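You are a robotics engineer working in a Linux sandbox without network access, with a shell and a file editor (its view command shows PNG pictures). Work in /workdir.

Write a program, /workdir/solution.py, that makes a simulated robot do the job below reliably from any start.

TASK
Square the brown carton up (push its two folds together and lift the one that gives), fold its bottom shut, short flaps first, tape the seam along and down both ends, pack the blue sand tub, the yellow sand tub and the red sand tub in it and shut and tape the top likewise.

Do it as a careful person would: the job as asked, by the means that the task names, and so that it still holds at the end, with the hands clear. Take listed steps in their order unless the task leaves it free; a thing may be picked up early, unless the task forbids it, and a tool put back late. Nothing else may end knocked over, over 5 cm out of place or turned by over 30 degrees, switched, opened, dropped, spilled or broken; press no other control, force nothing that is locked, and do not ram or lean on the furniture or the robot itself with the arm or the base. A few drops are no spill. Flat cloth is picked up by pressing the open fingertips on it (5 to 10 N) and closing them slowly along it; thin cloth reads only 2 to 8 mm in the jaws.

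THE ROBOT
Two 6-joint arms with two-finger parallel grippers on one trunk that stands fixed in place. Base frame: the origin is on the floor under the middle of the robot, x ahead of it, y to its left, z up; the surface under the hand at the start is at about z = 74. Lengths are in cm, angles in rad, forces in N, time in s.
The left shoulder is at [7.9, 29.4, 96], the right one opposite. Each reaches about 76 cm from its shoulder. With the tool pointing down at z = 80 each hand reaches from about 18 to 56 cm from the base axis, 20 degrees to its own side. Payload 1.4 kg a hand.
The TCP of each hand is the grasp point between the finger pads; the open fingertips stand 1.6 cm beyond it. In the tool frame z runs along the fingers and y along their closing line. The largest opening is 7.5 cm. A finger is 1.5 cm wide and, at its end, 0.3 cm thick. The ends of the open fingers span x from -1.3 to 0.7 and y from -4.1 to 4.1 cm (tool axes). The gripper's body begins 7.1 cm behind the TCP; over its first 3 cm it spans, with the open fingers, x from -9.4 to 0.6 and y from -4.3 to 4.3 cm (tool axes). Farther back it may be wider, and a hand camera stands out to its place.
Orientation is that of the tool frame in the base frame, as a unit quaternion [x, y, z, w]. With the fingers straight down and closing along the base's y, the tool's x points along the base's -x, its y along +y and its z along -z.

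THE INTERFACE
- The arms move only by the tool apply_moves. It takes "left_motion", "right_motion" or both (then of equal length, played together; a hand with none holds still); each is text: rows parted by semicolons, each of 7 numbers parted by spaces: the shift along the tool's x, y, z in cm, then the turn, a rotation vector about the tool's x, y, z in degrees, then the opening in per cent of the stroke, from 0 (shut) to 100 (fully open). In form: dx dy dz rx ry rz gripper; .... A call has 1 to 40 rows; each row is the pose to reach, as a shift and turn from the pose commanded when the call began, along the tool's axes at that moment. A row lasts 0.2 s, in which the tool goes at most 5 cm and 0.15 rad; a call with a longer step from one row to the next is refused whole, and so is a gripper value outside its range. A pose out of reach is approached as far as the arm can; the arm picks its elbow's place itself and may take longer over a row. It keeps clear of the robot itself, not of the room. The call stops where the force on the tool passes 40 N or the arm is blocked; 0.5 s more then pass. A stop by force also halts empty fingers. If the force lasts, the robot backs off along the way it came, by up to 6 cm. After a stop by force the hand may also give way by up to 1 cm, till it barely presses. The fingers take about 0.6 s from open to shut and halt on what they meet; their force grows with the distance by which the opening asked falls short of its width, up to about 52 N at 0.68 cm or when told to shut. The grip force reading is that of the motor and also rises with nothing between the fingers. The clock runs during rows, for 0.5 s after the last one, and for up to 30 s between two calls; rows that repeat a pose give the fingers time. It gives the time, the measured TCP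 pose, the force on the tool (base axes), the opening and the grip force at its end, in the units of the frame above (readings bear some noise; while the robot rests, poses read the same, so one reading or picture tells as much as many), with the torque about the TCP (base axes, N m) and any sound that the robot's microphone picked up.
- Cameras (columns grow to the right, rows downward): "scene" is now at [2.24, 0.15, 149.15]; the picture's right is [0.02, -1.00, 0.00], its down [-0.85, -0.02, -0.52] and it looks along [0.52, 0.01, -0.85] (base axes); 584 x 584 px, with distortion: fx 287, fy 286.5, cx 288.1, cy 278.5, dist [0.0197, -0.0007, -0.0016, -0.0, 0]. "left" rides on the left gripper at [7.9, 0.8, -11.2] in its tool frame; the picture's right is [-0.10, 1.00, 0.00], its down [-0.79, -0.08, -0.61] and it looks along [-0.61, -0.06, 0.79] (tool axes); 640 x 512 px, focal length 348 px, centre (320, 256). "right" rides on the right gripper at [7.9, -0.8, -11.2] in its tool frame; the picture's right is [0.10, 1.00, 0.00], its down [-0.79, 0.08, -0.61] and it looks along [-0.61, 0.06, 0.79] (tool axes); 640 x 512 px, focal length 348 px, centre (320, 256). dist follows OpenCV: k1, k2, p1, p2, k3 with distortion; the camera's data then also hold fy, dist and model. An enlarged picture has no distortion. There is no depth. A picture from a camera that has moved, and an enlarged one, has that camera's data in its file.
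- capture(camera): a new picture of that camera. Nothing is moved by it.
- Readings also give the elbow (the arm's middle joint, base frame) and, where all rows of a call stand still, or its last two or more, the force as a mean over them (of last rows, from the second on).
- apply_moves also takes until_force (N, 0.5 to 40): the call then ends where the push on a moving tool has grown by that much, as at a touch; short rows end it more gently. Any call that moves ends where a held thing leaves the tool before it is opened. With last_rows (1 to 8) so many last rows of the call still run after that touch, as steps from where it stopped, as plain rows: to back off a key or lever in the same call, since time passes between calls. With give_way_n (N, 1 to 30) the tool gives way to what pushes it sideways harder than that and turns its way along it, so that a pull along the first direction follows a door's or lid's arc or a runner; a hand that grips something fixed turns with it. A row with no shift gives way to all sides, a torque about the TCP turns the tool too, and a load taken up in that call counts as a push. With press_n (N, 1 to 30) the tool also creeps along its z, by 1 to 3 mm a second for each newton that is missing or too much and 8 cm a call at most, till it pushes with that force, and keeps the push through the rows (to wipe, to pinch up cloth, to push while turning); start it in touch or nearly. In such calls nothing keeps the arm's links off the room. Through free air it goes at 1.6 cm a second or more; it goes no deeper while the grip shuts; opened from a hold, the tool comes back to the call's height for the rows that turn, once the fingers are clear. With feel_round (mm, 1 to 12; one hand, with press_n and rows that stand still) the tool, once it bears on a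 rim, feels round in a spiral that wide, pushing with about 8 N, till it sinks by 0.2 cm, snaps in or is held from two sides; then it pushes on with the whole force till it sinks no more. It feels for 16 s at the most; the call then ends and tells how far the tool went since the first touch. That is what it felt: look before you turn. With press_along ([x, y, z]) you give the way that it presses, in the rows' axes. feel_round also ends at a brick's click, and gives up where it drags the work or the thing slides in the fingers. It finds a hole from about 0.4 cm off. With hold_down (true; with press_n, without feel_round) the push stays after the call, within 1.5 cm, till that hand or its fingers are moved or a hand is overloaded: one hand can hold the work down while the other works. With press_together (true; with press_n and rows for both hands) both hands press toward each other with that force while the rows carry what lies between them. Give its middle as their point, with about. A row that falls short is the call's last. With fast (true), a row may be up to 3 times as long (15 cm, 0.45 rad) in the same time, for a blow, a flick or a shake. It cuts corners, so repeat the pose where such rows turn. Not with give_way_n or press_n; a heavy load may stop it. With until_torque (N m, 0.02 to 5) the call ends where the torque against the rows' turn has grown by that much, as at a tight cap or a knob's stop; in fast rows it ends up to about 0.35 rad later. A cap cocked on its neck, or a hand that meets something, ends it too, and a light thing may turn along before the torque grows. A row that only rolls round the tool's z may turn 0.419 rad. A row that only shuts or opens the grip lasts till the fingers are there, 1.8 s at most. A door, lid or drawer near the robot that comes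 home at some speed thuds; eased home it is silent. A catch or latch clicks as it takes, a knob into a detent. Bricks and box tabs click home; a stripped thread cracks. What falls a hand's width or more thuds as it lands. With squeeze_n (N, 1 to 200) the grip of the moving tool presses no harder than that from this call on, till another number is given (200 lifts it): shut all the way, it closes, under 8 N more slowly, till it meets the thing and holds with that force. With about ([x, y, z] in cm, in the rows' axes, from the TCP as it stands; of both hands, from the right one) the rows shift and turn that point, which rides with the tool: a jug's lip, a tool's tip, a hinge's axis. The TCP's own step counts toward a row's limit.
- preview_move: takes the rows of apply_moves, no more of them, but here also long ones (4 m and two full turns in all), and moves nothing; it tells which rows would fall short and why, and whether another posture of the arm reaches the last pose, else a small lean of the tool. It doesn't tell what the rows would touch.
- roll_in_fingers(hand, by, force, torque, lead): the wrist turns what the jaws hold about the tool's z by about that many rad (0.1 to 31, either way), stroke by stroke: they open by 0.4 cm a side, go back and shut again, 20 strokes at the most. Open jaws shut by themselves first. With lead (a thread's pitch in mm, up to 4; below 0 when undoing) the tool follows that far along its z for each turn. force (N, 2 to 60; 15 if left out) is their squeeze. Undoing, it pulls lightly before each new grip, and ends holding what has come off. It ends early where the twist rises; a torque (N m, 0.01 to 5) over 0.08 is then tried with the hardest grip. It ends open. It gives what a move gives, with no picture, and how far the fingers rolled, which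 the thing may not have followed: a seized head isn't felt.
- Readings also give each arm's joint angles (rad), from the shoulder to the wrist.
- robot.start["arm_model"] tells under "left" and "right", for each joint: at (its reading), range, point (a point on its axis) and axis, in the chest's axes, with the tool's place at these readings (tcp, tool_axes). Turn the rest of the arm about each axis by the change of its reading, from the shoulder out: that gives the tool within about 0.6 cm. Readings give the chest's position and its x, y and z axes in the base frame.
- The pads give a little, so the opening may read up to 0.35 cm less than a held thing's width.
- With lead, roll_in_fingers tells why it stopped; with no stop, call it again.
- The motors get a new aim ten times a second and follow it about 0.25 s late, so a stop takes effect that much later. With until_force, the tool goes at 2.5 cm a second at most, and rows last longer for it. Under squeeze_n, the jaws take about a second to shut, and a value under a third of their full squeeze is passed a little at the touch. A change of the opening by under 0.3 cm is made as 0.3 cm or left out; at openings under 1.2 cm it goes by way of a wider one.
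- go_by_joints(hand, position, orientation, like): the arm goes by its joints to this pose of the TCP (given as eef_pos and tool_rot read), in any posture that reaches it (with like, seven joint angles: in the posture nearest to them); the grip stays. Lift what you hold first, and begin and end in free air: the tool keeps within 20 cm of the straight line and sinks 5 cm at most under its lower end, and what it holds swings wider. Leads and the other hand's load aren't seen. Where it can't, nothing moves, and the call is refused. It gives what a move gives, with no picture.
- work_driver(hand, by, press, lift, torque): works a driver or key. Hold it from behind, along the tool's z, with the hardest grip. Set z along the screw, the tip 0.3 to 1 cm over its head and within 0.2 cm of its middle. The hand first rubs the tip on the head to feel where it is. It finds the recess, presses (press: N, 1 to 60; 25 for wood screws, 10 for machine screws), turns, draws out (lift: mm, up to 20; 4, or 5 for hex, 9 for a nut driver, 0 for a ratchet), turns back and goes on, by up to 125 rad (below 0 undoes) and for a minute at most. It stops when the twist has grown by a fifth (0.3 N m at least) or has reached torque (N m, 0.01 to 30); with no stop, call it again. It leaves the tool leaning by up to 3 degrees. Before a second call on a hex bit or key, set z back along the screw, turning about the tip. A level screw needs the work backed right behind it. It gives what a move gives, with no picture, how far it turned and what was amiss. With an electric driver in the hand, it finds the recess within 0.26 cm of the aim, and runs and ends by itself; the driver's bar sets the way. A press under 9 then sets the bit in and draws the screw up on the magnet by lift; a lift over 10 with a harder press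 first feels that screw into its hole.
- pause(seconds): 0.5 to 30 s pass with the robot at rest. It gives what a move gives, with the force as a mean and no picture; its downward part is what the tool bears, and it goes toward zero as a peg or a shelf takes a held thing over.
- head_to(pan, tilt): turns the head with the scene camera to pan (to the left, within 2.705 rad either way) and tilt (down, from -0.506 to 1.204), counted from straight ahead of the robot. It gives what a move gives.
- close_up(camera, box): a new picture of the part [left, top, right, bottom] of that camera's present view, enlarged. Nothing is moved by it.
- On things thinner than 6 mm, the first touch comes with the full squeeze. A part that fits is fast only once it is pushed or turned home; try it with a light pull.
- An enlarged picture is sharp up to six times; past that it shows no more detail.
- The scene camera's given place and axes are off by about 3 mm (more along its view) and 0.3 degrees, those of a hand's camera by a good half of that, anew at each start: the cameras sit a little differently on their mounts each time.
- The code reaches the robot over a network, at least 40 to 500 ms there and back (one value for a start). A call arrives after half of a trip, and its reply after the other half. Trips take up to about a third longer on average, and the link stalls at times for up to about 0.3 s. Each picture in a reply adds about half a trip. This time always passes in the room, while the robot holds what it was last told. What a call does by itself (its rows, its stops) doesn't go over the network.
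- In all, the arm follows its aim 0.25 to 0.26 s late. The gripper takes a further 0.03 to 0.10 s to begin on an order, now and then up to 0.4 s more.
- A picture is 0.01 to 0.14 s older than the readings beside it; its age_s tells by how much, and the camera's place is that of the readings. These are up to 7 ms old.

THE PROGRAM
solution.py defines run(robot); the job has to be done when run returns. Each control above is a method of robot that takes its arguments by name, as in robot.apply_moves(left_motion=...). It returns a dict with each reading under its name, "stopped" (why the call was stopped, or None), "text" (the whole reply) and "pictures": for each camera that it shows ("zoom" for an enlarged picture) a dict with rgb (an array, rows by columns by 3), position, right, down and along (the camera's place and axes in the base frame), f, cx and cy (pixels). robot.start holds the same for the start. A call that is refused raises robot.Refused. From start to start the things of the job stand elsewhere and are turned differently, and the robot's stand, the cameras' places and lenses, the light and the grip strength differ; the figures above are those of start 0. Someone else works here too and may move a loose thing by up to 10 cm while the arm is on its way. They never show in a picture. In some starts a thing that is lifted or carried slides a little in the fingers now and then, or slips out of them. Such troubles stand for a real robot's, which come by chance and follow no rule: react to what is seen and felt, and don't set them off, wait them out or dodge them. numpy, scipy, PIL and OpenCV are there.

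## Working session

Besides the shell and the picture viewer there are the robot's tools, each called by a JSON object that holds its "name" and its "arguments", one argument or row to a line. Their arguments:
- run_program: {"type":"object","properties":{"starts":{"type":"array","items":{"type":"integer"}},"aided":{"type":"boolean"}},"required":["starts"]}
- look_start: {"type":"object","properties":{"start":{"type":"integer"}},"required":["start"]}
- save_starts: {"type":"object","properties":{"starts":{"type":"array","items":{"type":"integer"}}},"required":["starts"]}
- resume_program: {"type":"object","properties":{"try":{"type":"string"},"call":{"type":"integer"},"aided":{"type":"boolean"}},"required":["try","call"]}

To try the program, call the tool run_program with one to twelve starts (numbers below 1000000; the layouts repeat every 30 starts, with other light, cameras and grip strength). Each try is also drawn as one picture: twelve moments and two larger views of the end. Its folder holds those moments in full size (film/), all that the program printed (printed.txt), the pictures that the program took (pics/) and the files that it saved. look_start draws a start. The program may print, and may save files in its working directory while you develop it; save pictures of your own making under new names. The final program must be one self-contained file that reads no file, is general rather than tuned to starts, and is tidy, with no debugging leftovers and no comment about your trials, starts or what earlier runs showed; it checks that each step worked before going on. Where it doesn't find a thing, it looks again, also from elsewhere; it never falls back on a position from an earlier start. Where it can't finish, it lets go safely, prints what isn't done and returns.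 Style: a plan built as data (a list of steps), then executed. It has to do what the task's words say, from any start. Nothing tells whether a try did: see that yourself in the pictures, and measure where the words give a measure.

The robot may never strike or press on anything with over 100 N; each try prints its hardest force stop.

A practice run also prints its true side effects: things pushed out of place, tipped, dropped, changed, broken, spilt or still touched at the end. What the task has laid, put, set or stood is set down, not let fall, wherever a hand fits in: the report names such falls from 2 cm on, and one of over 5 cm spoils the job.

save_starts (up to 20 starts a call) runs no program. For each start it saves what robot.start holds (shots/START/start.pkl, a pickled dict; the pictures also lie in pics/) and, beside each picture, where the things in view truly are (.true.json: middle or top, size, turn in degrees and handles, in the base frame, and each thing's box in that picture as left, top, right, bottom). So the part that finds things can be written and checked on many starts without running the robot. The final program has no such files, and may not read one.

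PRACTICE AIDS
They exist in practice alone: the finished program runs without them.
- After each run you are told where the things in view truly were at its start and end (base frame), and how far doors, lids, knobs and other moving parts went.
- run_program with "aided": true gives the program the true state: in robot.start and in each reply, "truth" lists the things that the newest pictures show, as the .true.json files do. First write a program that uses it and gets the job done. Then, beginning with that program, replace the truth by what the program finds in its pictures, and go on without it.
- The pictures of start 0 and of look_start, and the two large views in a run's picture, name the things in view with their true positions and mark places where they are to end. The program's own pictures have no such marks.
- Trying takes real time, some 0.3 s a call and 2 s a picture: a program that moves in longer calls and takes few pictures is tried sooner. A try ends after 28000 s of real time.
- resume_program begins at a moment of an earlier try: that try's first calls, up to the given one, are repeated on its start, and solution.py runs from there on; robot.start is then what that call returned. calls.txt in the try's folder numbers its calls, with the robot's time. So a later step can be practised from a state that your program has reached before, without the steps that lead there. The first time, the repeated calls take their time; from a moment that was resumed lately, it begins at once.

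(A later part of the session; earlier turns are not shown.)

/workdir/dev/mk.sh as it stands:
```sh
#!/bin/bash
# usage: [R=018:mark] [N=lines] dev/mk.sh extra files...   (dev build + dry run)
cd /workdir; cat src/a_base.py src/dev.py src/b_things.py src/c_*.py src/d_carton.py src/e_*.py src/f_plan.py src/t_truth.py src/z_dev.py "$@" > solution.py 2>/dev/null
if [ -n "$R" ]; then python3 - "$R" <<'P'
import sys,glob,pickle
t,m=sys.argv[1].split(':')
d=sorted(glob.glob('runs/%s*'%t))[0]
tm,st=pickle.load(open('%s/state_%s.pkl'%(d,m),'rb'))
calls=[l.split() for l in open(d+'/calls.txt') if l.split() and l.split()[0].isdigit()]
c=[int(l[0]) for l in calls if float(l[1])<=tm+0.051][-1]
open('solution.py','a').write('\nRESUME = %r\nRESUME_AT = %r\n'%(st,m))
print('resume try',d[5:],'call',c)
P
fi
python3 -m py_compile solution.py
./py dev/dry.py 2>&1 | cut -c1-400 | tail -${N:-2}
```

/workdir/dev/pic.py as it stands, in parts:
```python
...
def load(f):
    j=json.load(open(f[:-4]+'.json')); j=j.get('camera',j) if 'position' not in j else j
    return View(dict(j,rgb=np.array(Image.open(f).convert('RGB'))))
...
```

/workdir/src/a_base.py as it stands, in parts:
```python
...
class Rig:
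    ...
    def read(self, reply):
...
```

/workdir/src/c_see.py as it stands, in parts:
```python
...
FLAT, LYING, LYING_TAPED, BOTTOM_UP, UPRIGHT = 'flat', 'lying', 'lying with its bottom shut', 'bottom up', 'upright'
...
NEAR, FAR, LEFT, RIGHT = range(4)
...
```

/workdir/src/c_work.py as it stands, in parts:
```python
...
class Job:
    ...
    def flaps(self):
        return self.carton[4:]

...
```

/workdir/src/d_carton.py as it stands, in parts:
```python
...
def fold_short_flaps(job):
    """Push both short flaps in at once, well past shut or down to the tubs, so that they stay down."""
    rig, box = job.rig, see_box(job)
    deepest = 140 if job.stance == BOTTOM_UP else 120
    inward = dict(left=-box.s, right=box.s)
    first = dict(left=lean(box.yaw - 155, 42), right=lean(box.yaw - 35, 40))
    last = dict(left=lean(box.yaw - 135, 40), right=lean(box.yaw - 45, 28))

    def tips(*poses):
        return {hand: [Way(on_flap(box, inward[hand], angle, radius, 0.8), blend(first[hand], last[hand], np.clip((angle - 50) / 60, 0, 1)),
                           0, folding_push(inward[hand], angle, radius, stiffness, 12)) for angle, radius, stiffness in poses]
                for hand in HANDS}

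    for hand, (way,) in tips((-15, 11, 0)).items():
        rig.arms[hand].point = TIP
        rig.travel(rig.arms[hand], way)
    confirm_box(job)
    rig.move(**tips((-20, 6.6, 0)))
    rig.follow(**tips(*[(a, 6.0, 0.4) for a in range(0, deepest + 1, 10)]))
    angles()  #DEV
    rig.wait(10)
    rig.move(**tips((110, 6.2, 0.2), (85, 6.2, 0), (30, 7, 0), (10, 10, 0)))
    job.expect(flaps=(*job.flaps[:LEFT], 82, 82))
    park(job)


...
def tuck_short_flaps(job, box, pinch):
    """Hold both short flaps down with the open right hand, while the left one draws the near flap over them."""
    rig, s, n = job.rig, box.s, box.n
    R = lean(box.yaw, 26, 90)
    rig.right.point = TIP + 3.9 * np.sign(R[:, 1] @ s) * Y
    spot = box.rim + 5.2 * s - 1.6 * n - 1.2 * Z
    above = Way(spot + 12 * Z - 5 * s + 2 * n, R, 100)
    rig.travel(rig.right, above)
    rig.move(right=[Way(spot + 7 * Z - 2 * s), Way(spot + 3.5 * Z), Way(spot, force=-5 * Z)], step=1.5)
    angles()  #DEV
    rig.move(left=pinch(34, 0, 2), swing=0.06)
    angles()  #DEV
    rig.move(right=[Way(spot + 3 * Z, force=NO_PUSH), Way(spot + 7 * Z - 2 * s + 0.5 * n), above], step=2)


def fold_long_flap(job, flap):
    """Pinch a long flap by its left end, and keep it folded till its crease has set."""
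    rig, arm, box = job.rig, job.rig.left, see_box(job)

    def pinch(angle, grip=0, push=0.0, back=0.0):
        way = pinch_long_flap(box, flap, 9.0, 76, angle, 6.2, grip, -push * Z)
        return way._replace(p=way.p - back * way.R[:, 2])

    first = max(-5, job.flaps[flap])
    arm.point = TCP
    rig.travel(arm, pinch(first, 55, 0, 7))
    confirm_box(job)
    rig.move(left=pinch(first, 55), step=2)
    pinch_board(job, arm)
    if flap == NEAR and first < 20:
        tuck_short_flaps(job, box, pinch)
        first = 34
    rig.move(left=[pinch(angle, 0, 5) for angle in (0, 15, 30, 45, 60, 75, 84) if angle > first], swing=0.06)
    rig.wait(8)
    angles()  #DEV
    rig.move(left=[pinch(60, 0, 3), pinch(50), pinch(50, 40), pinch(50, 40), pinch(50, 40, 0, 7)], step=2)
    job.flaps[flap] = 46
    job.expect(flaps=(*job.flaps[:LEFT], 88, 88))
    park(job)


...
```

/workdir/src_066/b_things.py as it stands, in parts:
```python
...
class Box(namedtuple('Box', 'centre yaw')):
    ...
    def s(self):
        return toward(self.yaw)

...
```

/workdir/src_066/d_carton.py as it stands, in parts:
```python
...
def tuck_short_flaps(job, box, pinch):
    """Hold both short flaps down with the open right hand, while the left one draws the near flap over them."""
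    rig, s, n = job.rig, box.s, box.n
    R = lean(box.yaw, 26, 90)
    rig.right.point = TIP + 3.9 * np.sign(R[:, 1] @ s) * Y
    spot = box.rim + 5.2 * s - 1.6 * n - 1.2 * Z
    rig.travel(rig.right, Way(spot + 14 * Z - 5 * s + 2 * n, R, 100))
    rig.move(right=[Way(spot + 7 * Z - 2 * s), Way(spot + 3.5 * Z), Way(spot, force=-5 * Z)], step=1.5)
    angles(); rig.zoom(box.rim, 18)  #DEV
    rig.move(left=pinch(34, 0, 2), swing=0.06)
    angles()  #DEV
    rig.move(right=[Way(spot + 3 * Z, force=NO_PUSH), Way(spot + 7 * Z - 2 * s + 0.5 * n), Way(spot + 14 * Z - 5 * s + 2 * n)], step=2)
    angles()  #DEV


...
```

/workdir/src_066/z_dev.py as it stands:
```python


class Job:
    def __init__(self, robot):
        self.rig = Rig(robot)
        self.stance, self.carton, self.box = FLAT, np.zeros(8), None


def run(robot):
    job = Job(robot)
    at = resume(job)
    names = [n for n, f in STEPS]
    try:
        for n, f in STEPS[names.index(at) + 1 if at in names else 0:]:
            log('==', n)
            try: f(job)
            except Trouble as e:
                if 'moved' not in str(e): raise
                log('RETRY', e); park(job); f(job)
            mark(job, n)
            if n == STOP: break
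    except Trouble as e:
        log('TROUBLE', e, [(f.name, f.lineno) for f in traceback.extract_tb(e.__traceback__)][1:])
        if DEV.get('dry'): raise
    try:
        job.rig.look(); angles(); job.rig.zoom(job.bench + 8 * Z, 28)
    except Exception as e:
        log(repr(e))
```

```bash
        raise Trouble("the right hand has missed the tape gun's handle")
    del rig.blocks['gun']
    hold_gun(job, grasp)
    rig.move(right=at_handle(gun, grasp, 4), step=1)


def lay_gun(job, gun):
    """The gun sags in the fingers, so its head lands first; it is let go only when the handle is down too."""
    rig, arm, grasp = job.rig, job.rig.right, job.grasp
    arm.point = TCP
    rig.travel(arm, at_handle(gun, grasp, 5))
    rig.move(right=at_handle(gun, grasp, 0.5), step=1)
    arm.release()
    rig.follow(only=Z, right=[at_handle(gun, grasp)] * 2)
    rig.move(right=Way(arm.at() - 0.3 * Z, grip=80), hold=2)
    rig.move(right=at_handle(gun, grasp, 0, 7))
    job.gun = gun
    rig.blocks['gun'] = gun_block(gun)


def gun_lies_at(job, place):
    gun, place = see_gun(job), getattr(job, place)
    return norm(gun_block(gun).centre - gun_block(place).centre) < 2.8 and abs(gun.yaw - place.yaw) < 12


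def move_gun(job, place):
    """Lay the gun elsewhere on the table, with a grasp that leans as far as the arm's reach demands."""
    def margin(grasp):
        ways = [at_handle(gun, grasp, *offset) for gun in (job.gun, goal) for offset in ((0, 0), (5, 0), (0, 7))]
        return min(0.3, *(job.rig.right.solve(way.p, way.R)[1] for way in ways))

    if gun_lies_at(job, place):
        return
    goal = getattr(job, place)
    take_gun(job, max(map(handle_grasp, (25, 32, 39, 46, 53)), key=margin))
    lay_gun(job, goal)
    park(job, 'right')


# ---------------------------------------------------------------- taping

TAIL = 5.0
FAR_TILT = -55
WALL_PUSH, TOP_PUSH = 3.8, 6.0


class Seam:
    """Places for the roller: so far along the seam from its right end, and so high over the shut flaps."""

    def __init__(self, job):
        self.rig, self.arm, self.grasp = job.rig, job.rig.right, job.grasp
        self.s, self.n = job.box.s, job.box.n
        self.corner = job.box.rim + BOARD * Z - END * self.s
        self.arm.point = (ROLLER - self.grasp.place) @ self.grasp.axes

    def way(self, along, up, tilt=0, ahead=0.0, down=0.0):
        head, left = sin(tilt) * self.s - cos(tilt) * Z, -sin(tilt) * Z - cos(tilt) * self.s
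        R = np.column_stack([head, left, np.cross(head, left)]) @ self.grasp.axes
        return Way(self.corner + along * self.s + up * Z, R, 0, ahead * self.s - down * Z)

    def roller(self):
        offset = self.arm.at() - self.corner
        return offset @ self.s, offset[2]

    def go(self, *places, step=1.5):
        DEV['quiet'] = 1  #DEV
        self.rig.move(right=[self.way(*place) for place in places], step=step)
        DEV['quiet'] = 0; log('t%.0f' % DEV['time'], f1(places[-1]), '-> s %.2f z %.2f n %.2f' % (*self.roller(), (self.arm.at() - self.corner) @ self.n), DEV.pop('heard', ''))  #DEV
        return self.roller()


def hold_flaps(job):
    """Press both long flaps shut with the left hand's two fingertips."""
    rig, box = job.rig, job.box
    spot = box.rim + 4.5 * box.s
    rig.left.point = TIP
    rig.travel(rig.left, Way(spot + 9 * Z, lean(box.yaw - 180, 47), 100))
    confirm_box(job)
    rig.move(left=Way(spot + 4.2 * Z), step=1.5)
    rig.move(left=[Way(spot + 3.4 * Z, None, 80, -4 * Z), Way(spot + 2.3 * Z, None, 58, -9 * Z), Way(spot + 0.6 * Z, None, 40, -13 * Z)], step=1)
    angles()  #DEV
    if (rig.left.at() - spot)[2] > 1.8:
        raise Trouble('the long flaps do not go shut')
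    job.expect(flaps=(90, 90, 90, 90))
    see_box(job)


def see_roller(job):
    """The gun shifts in the fingers, so hold its head beyond the carton's end and measure how it sits."""
    seam = Seam(job)
    job.rig.travel(seam.arm, seam.way(-5.5, -2))
    job.rig.wait(0.5)
    p, R = seam.arm.fk(seam.arm.q)
    view = job.rig.zoom(seam.arm.at() + 5 * Z, 13)
    colours = Colours(view, job.table)
    carton = silhouette(view, carton_shape(job.stance, job.carton)) > 0
    evidence = evidence_of(colours.orange, carton | ~(colours.orange | colours.table))

    def grasp(values):
        return Grasp(TAPING.place + vec(values[1], 0, values[2]), turn(Y, values[0]) @ TAPING.axes)

    def shape(values):
        place, axes = grasp(values)
        return head_shape(p - R @ axes.T @ place, R @ axes.T)

    values, misfit = fit_outline(view, evidence, shape, [vec(sag, 0, 0) for sag in range(-20, 21, 4)], (2, 0.4, 0.4),
                                 lambda v: 0.01 * (v[1] ** 2 + v[2] ** 2))
    log('   ROLLER', f1(values), 'misfit %.2f' % misfit); dev_overlay('roller', view, evidence, shape(values))  #DEV
    if misfit > 0.35 or abs(values[0]) > 18:
        raise Trouble('the tape gun has slipped in the fingers')
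    hold_gun(job, grasp(values))


def start_strip(seam):
    """Stick the tape to the right end wall, and roll it up over the edge and onto the flaps. Returns where that wall is."""
    seam.go((-4, -TAIL), (-3, -TAIL))
    wall = seam.go((-ROLLER_RADIUS - 0.6, -TAIL, 0, 2.5))[0]
    wall = seam.go((wall, -TAIL, 0, WALL_PUSH))[0]
    seam.rig.heard()
    seam.go((wall, -2, 0, WALL_PUSH), step=1)
    if 'rip' not in seam.rig.heard():
        seam.go((wall - 3, -2))
        raise Trouble('the tape does not stick to the end wall')
    for height in np.arange(-1.5, 3, 0.4):
        along, up = seam.go((wall, height, 0, WALL_PUSH))
        if along > wall + 0.8:
            break
    along, up = seam.go((max(along, wall + 2), height + 0.8, 0, 0, TOP_PUSH))
    seam.go((wall + 8.5, up, 0, 0.5, TOP_PUSH), step=1)
    return wall


def anchor(job):
    """Move the left hand out of the gun's way, and hold the carton down by its far side."""
    rig, arm, box = job.rig, job.rig.left, job.box
    rig.move(left=[Way(force=NO_PUSH), Way(arm.goal() + 3 * Z + 2 * box.s, None, 0)])
    spot = box.rim + 6.5 * box.s + 6.2 * box.n
    rig.travel(arm, Way(spot + 3.5 * Z, lean(box.yaw - 221, 68, -35), 0))
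    rig.move(left=Way(spot), step=1.5)
    rig.move(left=Way(arm.at(), force=-12 * Z))
    angles()  #DEV


def end_strip(job, seam, first_wall):
    """Roll the tape on over the left edge and down the left end wall, and tip the gun till its blade cuts."""
    rig = job.rig
    begin, top = seam.roller()
    edge = first_wall + ROLLER_RADIUS + 2 * END
    for t in (1 / 3, 2 / 3, 1):
        top = seam.go((begin + t * (edge - 3 - begin), top, t * FAR_TILT, 0.3, TOP_PUSH), step=1)[1]
    rig.zoom(job.box.rim, 20); angles(); gun_truth(job, seam)  #DEV
    for ahead in np.arange(edge - 2.5, edge + 4, 0.5):
        along, up = seam.go((ahead, top, FAR_TILT, 0, 4.5))
        if up < top - 0.8:
            break
    wall = seam.go((along, min(up, top - 2), FAR_TILT, -2.5, 0))[0]
    wall = seam.go((wall, min(up, top - 2), FAR_TILT, -WALL_PUSH, 0))[0]
    low = top - ROLLER_RADIUS - TAIL + 0.3
    seam.go((wall, low, FAR_TILT, -WALL_PUSH), step=1)
    rig.zoom(job.box.rim, 20); angles(); gun_truth(job, seam)  #DEV
    rig.heard()
    for tilt in (-46, -41, -38, -35):
        seam.go((wall, low, tilt, -WALL_PUSH))
        if 'snap' in rig.heard():
            break
    seam.go((wall, low, tilt - 5), (wall + 1.5, low, tilt - 5))
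    rig.move(left=[Way(force=NO_PUSH), Way(rig.left.goal() + 2 * Z), Way(rig.left.goal() + 3 * Z + 3 * seam.n)])
    park(job, 'left')
    seam.go((wall + 3, low + 1, tilt - 5), (wall + 3, top + 2, tilt - 5))


def tape(job):
    """Shut the long flaps and lay one strip from the right end wall along the seam to the left end wall."""
    see_box(job)
    see_gun(job)
    take_gun(job, TAPING)
    hold_flaps(job)
    see_roller(job)
    seam = Seam(job)
    gun_truth(job, seam)  #DEV
    wall = start_strip(seam)
    anchor(job)
    end_strip(job, seam, wall)
    lay_gun(job, job.gun_rest)
    park(job)


def tape_cover(job):
    """The shares of the seam and of the top of the left end wall that are redder than the board beside them."""
    box = job.box
    view = job.rig.zoom(box.rim, 16)
    colour = log_colour(view)
    redness = colour[..., 0] - colour[..., 2]
    seam = [box.rim + BOARD * Z + along * box.s for along in np.linspace(-10.3, 10.3, 30)]
    tail = [box.rim + END * box.s - down * Z for down in np.linspace(0.6, 5.4, 25)]
    shares = []
    for line in (seam, tail):
        near, left, right, far = view.sample(redness, np.array([line + aside * box.n for aside in (-5.5, -0.5, 0.5, 5.5)]))
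        excess = np.minimum(left, right) - (near + far) / 2
        log('   COVER', ' '.join('%.0f' % (100 * e) for e in excess))  #DEV
        shares.append((excess > 0.12).mean())
    return shares


def is_taped(job):
    see_box(job)
    seam, tail = tape_cover(job)
    if seam < 0.5:
        see_box(job, scan=(NEAR, FAR))
    return seam > 0.9 and tail > 0.5
E
cat > src/f_plan.py <<'E'


# ---------------------------------------------------------------- the plan

Step = namedtuple('Step', 'name action check details back', defaults=(None, (), 0))
Step.__doc__ = 'Action and check take the job and the details; a step that fails is tried again from so many steps back.'
ATTEMPTS = 4


def closing(end):
    return [
        Step('spread the long %s flaps' % end, spread, is_spread),
        Step('fold the short %s flaps' % end, fold_short_flaps, short_flaps_are_folded, back=1),
        Step('fold the near %s flap' % end, fold_long_flap, long_flap_is_folded, (NEAR,)),
        Step('fold the far %s flap' % end, fold_long_flap, long_flap_is_folded, (FAR,)),
        Step('lay the gun ready for the %s' % end, move_gun, gun_lies_at, ('gun_rest',)),
        Step('turn the carton for taping its %s' % end, swivel, is_turned, ('taping',)),
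        Step('tape the %s' % end, tape, is_taped, back=2),
    ]


PLAN = [
    Step('find the things', survey),
    *[Step('calibrate the %s arm' % hand, calibrate, None, (hand,)) for hand in HANDS],
    Step('slide the flat carton into reach', slide_flat, flat_is_in_place),
    Step('square the carton', square, is_square, back=1),
    Step('stand the carton bottom up', stand, is_standing, (BOTTOM_UP,)),
    *closing('bottom'),
    Step('turn the carton back', swivel, is_turned, ('bench',)),
    Step('lay the carton down', lay_down, is_laid_down, back=1),
    Step('stand the carton upright', stand, is_standing, (UPRIGHT,)),
    closing('top')[0],
    *[Step('pack the %s tub' % colour, pack, is_packed, (colour,)) for colour in COLOURS],
    *closing('top')[1:],
    Step('put the gun back', move_gun, gun_lies_at, ('gun_home',)),
]


def back_off(job, arm):
    """Stop pushing, let go of any flap and draw the hand out of the work."""
    rig = job.rig
    rig.settle(arm)
    if arm.width < 1.2:
        arm.release()
    if norm(arm.at() - PARKING[arm.name].p) < 8:
        return
    grip = arm.grip if arm.put_back else max(arm.grip, 40 * (arm.width > 0.05) + arm.width / STROKE * 100)
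    rig.move(**{arm.name: Way(grip=min(grip, 100))}, hold=2)
    fingers = arm.aim[1][:, 2]
    away = unit(0.3 * Z - fingers) if fingers[2] > -0.55 and not arm.put_back else Z
    for _ in range(8):
        rig.move(**{arm.name: Way(arm.goal() + 2.5 * away)}, step=1.3)
        if min(block.gap(arm.balls(arm.q)).min() for block in rig.blocks.values()) > 2:
            break


def recover(job):
    """Draw both hands back, set down what they hold and park them, as far as each of these can be done."""
    arms = job.rig.arms.values()
    moves = [partial(back_off, job, arm) for arm in arms]
    moves += [move for arm in arms for move in (lambda arm=arm: arm.put_back and arm.put_back(), partial(park, job, arm.name))]
    for move in moves:
        try:
            move()
        except Trouble as trouble:
            print('While recovering:', trouble)
            log('   RECOVER', trouble)  #DEV


def attempt(job, step):
    """Do a step and check it. A step that was cut short may have had its effect all the same."""
    done = True
    try:
        step.action(job, *step.details)
    except Trouble as trouble:
        print('Trouble with "%s": %s.' % (step.name, trouble))
        dev_trouble(trouble)  #DEV
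        recover(job)
        done = False
    try:
        return step.check(job, *step.details) if step.check else done
    except Trouble as trouble:
        print('Cannot check "%s": %s.' % (step.name, trouble))
        dev_trouble(trouble)  #DEV
        return False


def run(robot):
    job = Job(robot)
    failures = [0] * len(PLAN)
    k = 0
    k = resume(job)  #DEV
    while k < len(PLAN):
        log('==', k, PLAN[k].name)  #DEV
        if attempt(job, PLAN[k]):
            if mark(job, k): return  #DEV
            k += 1
            continue
        failures[k] += 1
        log('FAILED', k, PLAN[k].name)  #DEV
        if DEV_ONCE and sum(failures) >= DEV_ONCE: return  #DEV
        if failures[k] == ATTEMPTS:
            recover(job)
            print('Not done: %s.' % '; '.join(step.name for step in PLAN[k:]))
            return
        k -= PLAN[k].back
    print('The carton is packed and taped.')
E
cat > src/z_dev.py <<'E'


STOP, DEV_ONCE = None, 0
E
python3 - <<'E'
def sub(f,a,b,n=1):
    s=open(f).read(); assert s.count(a)>=1,(f,a); open(f,'w').write(s.replace(a,b) if n==0 else s.replace(a,b,n))
f='/workdir/src/a_base.py'
sub(f,"""        self.weight, self.weight_at, self.held = 0.0, TCP, np.zeros((0, 4))
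""","""        self.release()
""")
sub(f,"""    def chain(self, q):""",'''    def take(self, weight, weight_at, balls, put_back):
        """Note what the hand now holds, and how that can be set down safely."""
        self.weight, self.weight_at, self.held, self.put_back = weight, weight_at, balls, put_back

    def release(self):
        self.take(0.0, TCP, np.zeros((0, 4)), None)

    def chain(self, q):''')
sub('/workdir/src/c_work.py',"        self.tub_in_hand = {}\n","")
s=open('/workdir/src/c_see.py').read()
s+='''

def head_shape(hub, axes):
    """The roll, and the tape that runs from it round the roller."""
    strand = np.vstack([cylinder(ROLLER, ROLLER_RADIUS, 4.8), cuboid(vec(4.5, 0.5, 0), (0.1, 0.1, 2.4))])
    return [gun_shape(hub, axes)[0], hub + strand @ axes.T]
'''
open('/workdir/src/c_see.py','w').write(s)
f='/workdir/src/dev.py'
sub(f,"""    if r.get('truth'): DEV""","""    DEV['heard'] = ''.join(l[7:] for l in r.get('text', '').split('\\n') if l.startswith('heard:'))
    if r.get('truth'): DEV""")
sub(f,"""def mark(job, name):
    rig = job.rig
""","""def dev_trouble(e):
    log('TROUBLE', e, [(f.name, f.lineno) for f in traceback.extract_tb(e.__traceback__)][1:])
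    if DEV.get('dry'): raise RuntimeError(e)
    DEV['quiet'] = 0
    try: DEV['rig'].zoom(vec(48, -22, 84), 32); angles()
    except Exception: pass


def mark(job, name):
    rig = job.rig
""")
sub(f,"""        pickle.dump((DEV['time'], pickle.dumps(plain(st))), f)
""","""        pickle.dump((DEV['time'], pickle.dumps(plain(st))), f)
    return name == STOP
""")
sub(f,"        return None\n    def rich","        return 0\n    def rich")
sub(f,"    return RESUME_AT","    return int(RESUME_AT) + 1")
sub(f,"'camera dq dp point weight weight_at held command aim grip force q'","'camera dq dp point command aim grip force q'")
sub(f,"blocks=rig.blocks, truth=TRUTH,","blocks=rig.blocks,")
for f in ('/workdir/dev/cat.sh','/workdir/dev/mk.sh'): sub(f,"src/e_*.py","src/e_*.py src/f_plan.py")
f='/workdir/dev/dry.py'
s=open(f).read()
i=s.index("def see_box(job):"); j=s.index("if 'Seam' in g:")
s=s[:i]+'''LAY=pickle.load(open('/workdir/dev/layouts.pkl','rb'))[int(os.environ.get('L',28))]
D=vec(*LAY['d'],0); Block=g['Block']
def see_table(job):
    job.edge=35+D[0]; job.right_end=-85; job.table=np.zeros(3)
    job.rig.blocks['table']=Block(vec(job.edge+50,0,64),0,vec(50,120,10)); job.rig.blocks['boards']=Block(vec(job.edge+58,0,74),0,vec(20,120,60))
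def see_tray(job): job.rig.blocks['tray']=Block(vec(*LAY['tray'][:2],74),LAY['tray'][2],vec(9.5,9.5,1.2))
def see_box(job,stances=(),scan=()):
    if job.box is None: job.expect(box=Box(vec(*LAY['flat'][:2],74),LAY['flat'][2]+180))
    return job.box
GUN=[float(x) for x in os.environ.get('GUN','%f,%f,0'%(65+D[0],-54+D[1])).split(',')]
def see_gun(job):
    job.gun=job.gun or g['Gun'](vec(*GUN[:2],76.9),GUN[2]); job.rig.blocks['gun']=g['gun_block'](job.gun); return job.gun
def see_tub(job,c):
    if c not in job.rig.blocks: job.rig.blocks[c]=g['tub_block'](g['level'](LAY['tubs'][c],78.6))
    return job.rig.blocks[c].centre+2.1*Z
def feel(rig,arm,place):
    rig.move(**{arm.name:g['Way'](place-Z)}); return place[2]
g['Rig'].feel=feel; g['Rig'].heard=lambda s:'rip snap'
def see_roller(job):
    seam=g['Seam'](job); job.rig.travel(seam.arm,seam.way(-5.5,-2)); T=g['TAPING']; g['hold_gun'](job,T._replace(axes=g['turn'](g['Y'],float(os.environ.get('SAG',0)))@T.axes))
class Col:
    def __init__(s,v,t): s.red=s.blue=s.yellow=s.light=np.zeros((9,9))
g['View'].sample=lambda s,im,P:np.tile((np.abs(np.arange(41)-20)<6)*1.,(5,1))
def widths(f,hand,w):
    def h(job,*a):
        k=hand or a[0].name; g['DEV']['width']={k:w}
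        try: return f(job,*a)
        finally: g['DEV']['width']={}
    return h
def mark(j,n):
    print('   margin %.2f'%g['DEV']['margin'],g['DEV']['margin_q'] if g['DEV']['margin']<.12 else ''); g['DEV'].update(margin=9); return n==g['STOP']
g.update(see_table=see_table,see_tray=see_tray,see_box=see_box,see_gun=see_gun,see_tub=see_tub,confirm_box=lambda job:0,see_roller=see_roller,Colours=Col,fit_arm=lambda *a:9,
  find_lid=lambda v,m,z,x,y:vec(np.mean(x),np.mean(y),z),angles=lambda:0,mark=mark,glance=lambda *a:(g['DEV']['rig'].scene,Col(0,0),0),
  pinch_board=widths(g['pinch_board'],None,.2),take_tub=widths(g['take_tub'],None,5),take_gun=widths(g['take_gun'],'right',2.2))
g['PLAN'][:]=[st._replace(check=None) for st in g['PLAN']]
if not os.environ.get('CAL'): g['PLAN'][1:3]=[st._replace(action=lambda *a:0) for st in g['PLAN'][1:3]]
'''+s[j:]
open(f,'w').write(s)
E
./py -c "
import pickle;L=pickle.load(open('/workdir/dev/layouts.pkl','rb'));print(L[28])"; cat dev/corners.sh; N=3 dev/mk.sh
```

```text
{'d': [0, 0], 'tray': [53.5, 9.0, -90.0], 'tubs': {'blue': [49.5, 13.7, 76.5], 'yellow': [52.3, 4.3, 76.5], 'red': [58.5, 12.0, 76.5]}}
#!/bin/bash
# dry-run solution.py (built without R) on the corner layouts
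cd /workdir; printf '%s\n' ${@:-28 14 23 17 8 25 27 0} | xargs -P2 -I{} bash -c 'echo "L={}: $(L={} ./py dev/dry.py 2>&1 | grep -v "^t[0-9]\|^TROUBLE" | awk -f dev/corners.awk | tr "\n" " " | cut -c1-700)"'
t3 l (22.0 42.0 97.0) e(0.0 0.0 -0.0) w7.5 
t8 r (20.0 -50.0 97.0) e(0.0 0.0 -0.0) w7.5 
DRY FAIL KeyError('flat') [('run', 2020), ('attempt', 1999), ('survey', 1108), ('see_box', 58)]
```

```bash
cd /workdir && cat dev/corners.awk; cat > tmp/l.py <<'E'
import pickle,json,glob
L=pickle.load(open('/workdir/dev/layouts.pkl','rb'))
for n in range(30):
    T={}
    for f in glob.glob('/workdir/shots/%d/pics/*.true.json'%n):
        j=json.load(open(f)); j=j if isinstance(j,list) else j.get('things',j.get('truth'))
        for t in j: T[t['name']]=t
    c=T['brown carton']; L[n]['flat']=c['centre'][:2]+[c['yaw']]
    g=T.get('red tape gun')
    print(n,L[n]['d'],L[n]['flat'],g and (g['centre'][:2],g['yaw']),end=' | ')
pickle.dump(L,open('/workdir/dev/layouts.pkl','wb'))
E
./py tmp/l.py; N=3 dev/mk.sh
```

```text
/^==/{n=$2;g=99;next}
/arms gap/&&!/DRY/{if($3<g)g=$3;next}
/margin/{printf "%s %s%s, ",n,$2,(g<99?"/"g:"");next}
{print}
0 [-5, 5] [41.3, -13.9, -98.0] None | 1 [0, 0] [46.4, -19.4, -78.0] None | t3 l (22.0 42.0 97.0) e(0.0 0.0 -0.0) w7.5 
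t8 r (20.0 -50.0 97.0) e(0.0 0.0 -0.0) w7.5 
DRY FAIL KeyError('flat') [('run', 2020), ('attempt', 1999), ('survey', 1108), ('see_box', 58)]Traceback (most recent call last):
  File "/workdir/tmp/l.py", line 8, in <module>
    c=T['brown carton']; L[n]['flat']=c['centre'][:2]+[c['yaw']]
      ~^^^^^^^^^^^^^^^^
KeyError: 'brown carton'
```

```bash
cd /workdir && cat > tmp/l.py <<'E'
import pickle,json,glob,numpy as np
L=pickle.load(open('/workdir/dev/layouts.pkl','rb'))
for n in range(30):
    T={}
    for f in glob.glob('/workdir/shots/%d/pics/*.true.json'%n):
        j=json.load(open(f)); j=j if isinstance(j,list) else j.get('things',j.get('truth'))
        for t in j: T[t['name']]=t
    c=T.get('brown carton')
    L[n]['flat']=c['centre'][:2]+[c['yaw']] if c else [51.5+L[n]['d'][0],-16+L[n]['d'][1],-90.01]
    print(n,L[n]['d'],L[n]['flat'],end=' | ')
pickle.dump(L,open('/workdir/dev/layouts.pkl','wb'))
E
./py tmp/l.py; echo; N=1 dev/mk.sh; dev/corners.sh 28
```

```text
0 [-5, 5] [41.3, -13.9, -98.0] | 1 [0, 0] [46.4, -19.4, -78.0] | 2 [5, 0] [56.5, -16, -90.01] | 3 [0, 0] [51.5, -16, -90.01] | 4 [0, 0] [47.2, -16.1, -82.0] | 5 [-5, 10] [42.8, -6.4, -90.0] | 6 [0, 0] [46.3, -19.6, -61.0] | 7 [-5, 0] [46.5, -16, -90.01] | 8 [5, 5] [56.5, -11, -90.01] | 9 [0, -5] [46.4, -23.1, -98.0] | 10 [-5, 5] [41.4, -14.9, -96.0] | 11 [0, -5] [51.5, -21, -90.01] | 12 [-5, 5] [44.4, -15.5, -103.0] | 13 [0, 0] [51.5, -16, -90.01] | 14 [0, -10] [51.5, -26, -90.01] | 15 [0, -5] [47.5, -21.6, -70.0] | 16 [0, 0] [51.5, -16, -90.01] | 17 [5, -5] [56.5, -21, -90.01] | 18 [0, 0] [51.5, -16, -90.01] | 19 [5, 5] [51.3, -14.9, -86.0] | 20 [5, 0] [52.1, -20.2, -73.0] | 21 [0, 0] [47.1, -15.4, -92.0] | 22 [0, 5] [47.8, -11.4, -76.0] | 23 [-5, -10] [41.4, -25.7, -85.0] | 24 [0, 0] [48.6, -16.9, -94.0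] | 25 [-5, 10] [46.5, -6.0, -90.0] | 26 [0, 0] [51.5, -16, -90.01] | 27 [0, 10] [51.5, -7.3, -89.0] | 28 [0, 0] [51.5, -16.0, -90.0] | 29 [0, 0] [51.5, -16.0, -90.0] | 
DRY FAIL RuntimeError(Trouble('the right hand cannot reach its place')) [('run', 2020), ('attempt', 2002), ('dev_trouble', 505)]
L=28: SPOTS 35.0 -85 (52.0 -19.0 74.0) (46.0 -20.5 74.0) (48.0 -20.5 74.0) 0 0.26, 1 9.00, 2 9.00, 3 0.35,    PIN (3.2 0.0 -1.2) (0.0 0.0 0.0) 4 0.35, 5 0.21, 6 0.35/2.7, 7 0.24/1.7, UNREACHABLE travel right [ 46.4 -20.3 102.5] [-0.04  0.94  0.3   1.54  1.12 -0.04] -0.306 Trouble with "fold the near bottom flap": the right hand cannot reach its place. DRY FAIL RuntimeError(Trouble('the right hand cannot reach its place')) [('run', 2020), ('attempt', 2002), ('dev_trouble', 505)] 
```

```bash
cd /workdir && cat > dev/sub.py <<'E'
def sub(f,a,b,n=1):
    f='/workdir/src/'+f; s=open(f).read(); assert s.count(a)>=1,(f,a); open(f,'w').write(s.replace(a,b) if n==0 else s.replace(a,b,n))
def between(f,a,b,new):
    f='/workdir/src/'+f; s=open(f).read(); i=s.index(a); j=s.index(b,i) if b else len(s); open(f,'w').write(s[:i]+new+s[j:])
E
./py - <<'E'
from sub import *
sub('d_carton.py',"if flap == NEAR and first < 20:","if job.stance == UPRIGHT and job.flaps[:LEFT].max() < 20:")
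sub('d_carton.py',"deepest = 140 if","deepest = 150 if")
sub('d_carton.py',"spot + 12 * Z - 5 * s","spot + 14 * Z - 5 * s")
E
N=1 dev/mk.sh; sed -i 's/cut -c1-700/cut -c1-900/; s/grep -v "^t\[0-9\]\\|^TROUBLE"/grep -v "^t[0-9]\\|^TROUBLE\\|PIN\\|HAND\\|WALLS\\|TUB\\|^SPOTS\\|^Trouble"/' dev/corners.sh; time dev/corners.sh 28 14 23 17 8 25 27 6
```

```text
DRY OK arms gap 1.7 time 901 cpu 14.0
L=14: 0 0.26, 1 9.00, 2 9.00, 3 0.35, 4 0.35, 5 0.21, 6 0.35/2.7, 7 0.16/1.7, 8 0.28, 9 0.40, DRY FAIL AssertionError('step') [('run', 2020), ('attempt', 1999), ('move_gun', 1750), ('h', 77), ('take_gun', 1719), ('move', 313), ('play', 364), ('apply_moves', 25)] 
L=23: 0 0.26, 1 9.00, 2 9.00, 3 0.35, 4 0.35, 5 0.21, 6 0.35/2.7, 7 0.18/1.7, 8 0.27, 9 0.39, 10 0.19, 11 0.14, UNREACHABLE travel left [ 45.  -20.9 100.7] [0.93 1.24 0.3  1.19 1.62 0.05] -0.044 DRY FAIL RuntimeError(Trouble('the left hand cannot reach its place')) [('run', 2020), ('attempt', 2002), ('dev_trouble', 505)] 
L=17: 0 0.26, 1 9.00, 2 9.00, 3 9.00, 4 0.35, 5 0.32, 6 0.19/2.7, UNREACHABLE left [ 50.  -13.5  96.1] [ 0.72  1.12  0.3   1.08  1.3  -0.32] -0.078 DRY FAIL RuntimeError(Trouble('the left hand cannot reach its place')) [('run', 2020), ('attempt', 2002), ('dev_trouble', 505)] 
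L=8: 0 0.26, 1 9.00, 2 9.00, 3 0.35, 4 0.35, 5 0.32, 6 0.18/2.7, UNREACHABLE left [ 50.  -12.1  97.8] [ 0.7   1.08  0.3   1.11  1.29 -0.33] -0.06 DRY FAIL RuntimeError(Trouble('the left hand cannot reach its place')) [('run', 2020), ('attempt', 2002), ('dev_trouble', 505)] 
L=28: 0 0.26, 1 9.00, 2 9.00, 3 0.35, 4 0.35, 5 0.21, 6 0.35/2.7, 7 0.24/1.7, 8 0.24, 9 0.35, 10 0.35, 11 0.18, 12 0.35, 13 0.30, 14 0.35, 15 0.29, 16 0.35/2.7,    direct blue -1    pass blue (49.5 13.7 78.6) (39.5 2.0 78.2) 2.0546072967320166 17 0.30,    direct yellow 3 18 0.35,    direct red -1    pass red (58.5 12.0 78.6) (39.5 2.0 78.2) 3 19 0.35, 20 0.35/1.7, 21 0.04, 22 0.18, 23 9.00, 24 0.18, 25 0.35, 26 0.35, The carton is packed and taped. DRY OK arms gap 1.7 time 901 cpu 14.2 
L=25: 0 0.26, 1 9.00, 2 9.00, 3 0.35, 4 0.35, 5 0.18, 6 0.35/2.7, 7 0.35/1.7, 8 0.17, 9 0.29, 10 0.35, 11 0.23, NO WAY [ 1.34 -0.08  2.05 -0.17  2.39 -0.73] [-0.63  0.88  1.28  0.96  1.31  1.61] [('(28.8 6.0 111.0)', np.float64(2.8)), ('(48.6 -50.4 81.6)', np.float64(1.2))] [np.float64(1.4), np.float64(0.4), np.float64(-0.2), np.float64(-0.7), np.float64(-1.2), np.float64(-1.7), np.float64(-2.1), np.float64(-2.8), np.float64(-3.6), np.float64(-5.0), np.float64(-6.3), np.float64(-7.6), np.float64(-8.4), np.float64(-9.0), np.float64(-9.1), np.float64(-9.3), np.float64(-10.2), np.float64(-9.8), np.float64(-9.4), np.float64(-9.5), np.float64(-9.4), np.float64(-9.6), np.float64(-9.2), np.float64(-9.1), np.float64(-8.9), np.float64(-8.8), np.float64(-8.5), np.float64(-8.3), np.float64(-8.7), np.float64(-7.7), np.float64(-5.7), np.float64(-4.2), np.float64(-3.0), np.float64(-1.1), np.float64(1.0), np
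L=27: 0 0.26, 1 9.00, 2 9.00, 3 9.00, 4 0.35, 5 0.15, 6 0.35/2.7, 7 0.35/1.7, 8 0.17, 9 0.29, 10 0.35, 11 0.23, 12 0.35, 13 0.35, 14 0.35, 15 0.31, 16 0.35/2.7,    direct blue -1    pass blue (50.7 25.7 78.6) (39.5 4.0 78.2) 1.049596784122737 17 0.28,    direct yellow 1.6836816496647946 18 0.35,    direct red -1    pass red (58.5 21.0 78.6) (39.5 4.0 78.2) 3 19 0.22, 20 0.35/1.7, 21 0.09, 22 0.10, 23 9.00, 24 0.23, 25 0.35, 26 0.35, The carton is packed and taped. DRY OK arms gap 1.7 time 871 cpu 16.2 
L=6: 0 0.26, 1 9.00, 2 9.00, 3 0.35, 4 0.35, 5 0.21, 6 0.35/2.7, 7 0.24/1.7, 8 0.24, 9 0.35, 10 0.35, 11 0.18, 12 0.35, 13 0.30, 14 0.35, 15 0.29, 16 0.35/2.7,    direct blue -1    pass blue (49.0 15.4 78.6) (39.5 -2.0 78.2) 1.9262580119732065 17 0.35,    direct yellow 3 18 0.35,    direct red -1    pass red (57.8 12.9 78.6) (39.5 -2.0 78.2) 2.509059385059715 19 0.35, 20 0.35/1.7, 21 0.04, 22 0.18, 23 9.00, 24 0.18, 25 0.35, 26 0.35, The carton is packed and taped. DRY OK arms gap 1.7 time 901 cpu 13.9 
real	0m34.674s
user	1m5.365s
sys	0m0.445s
```

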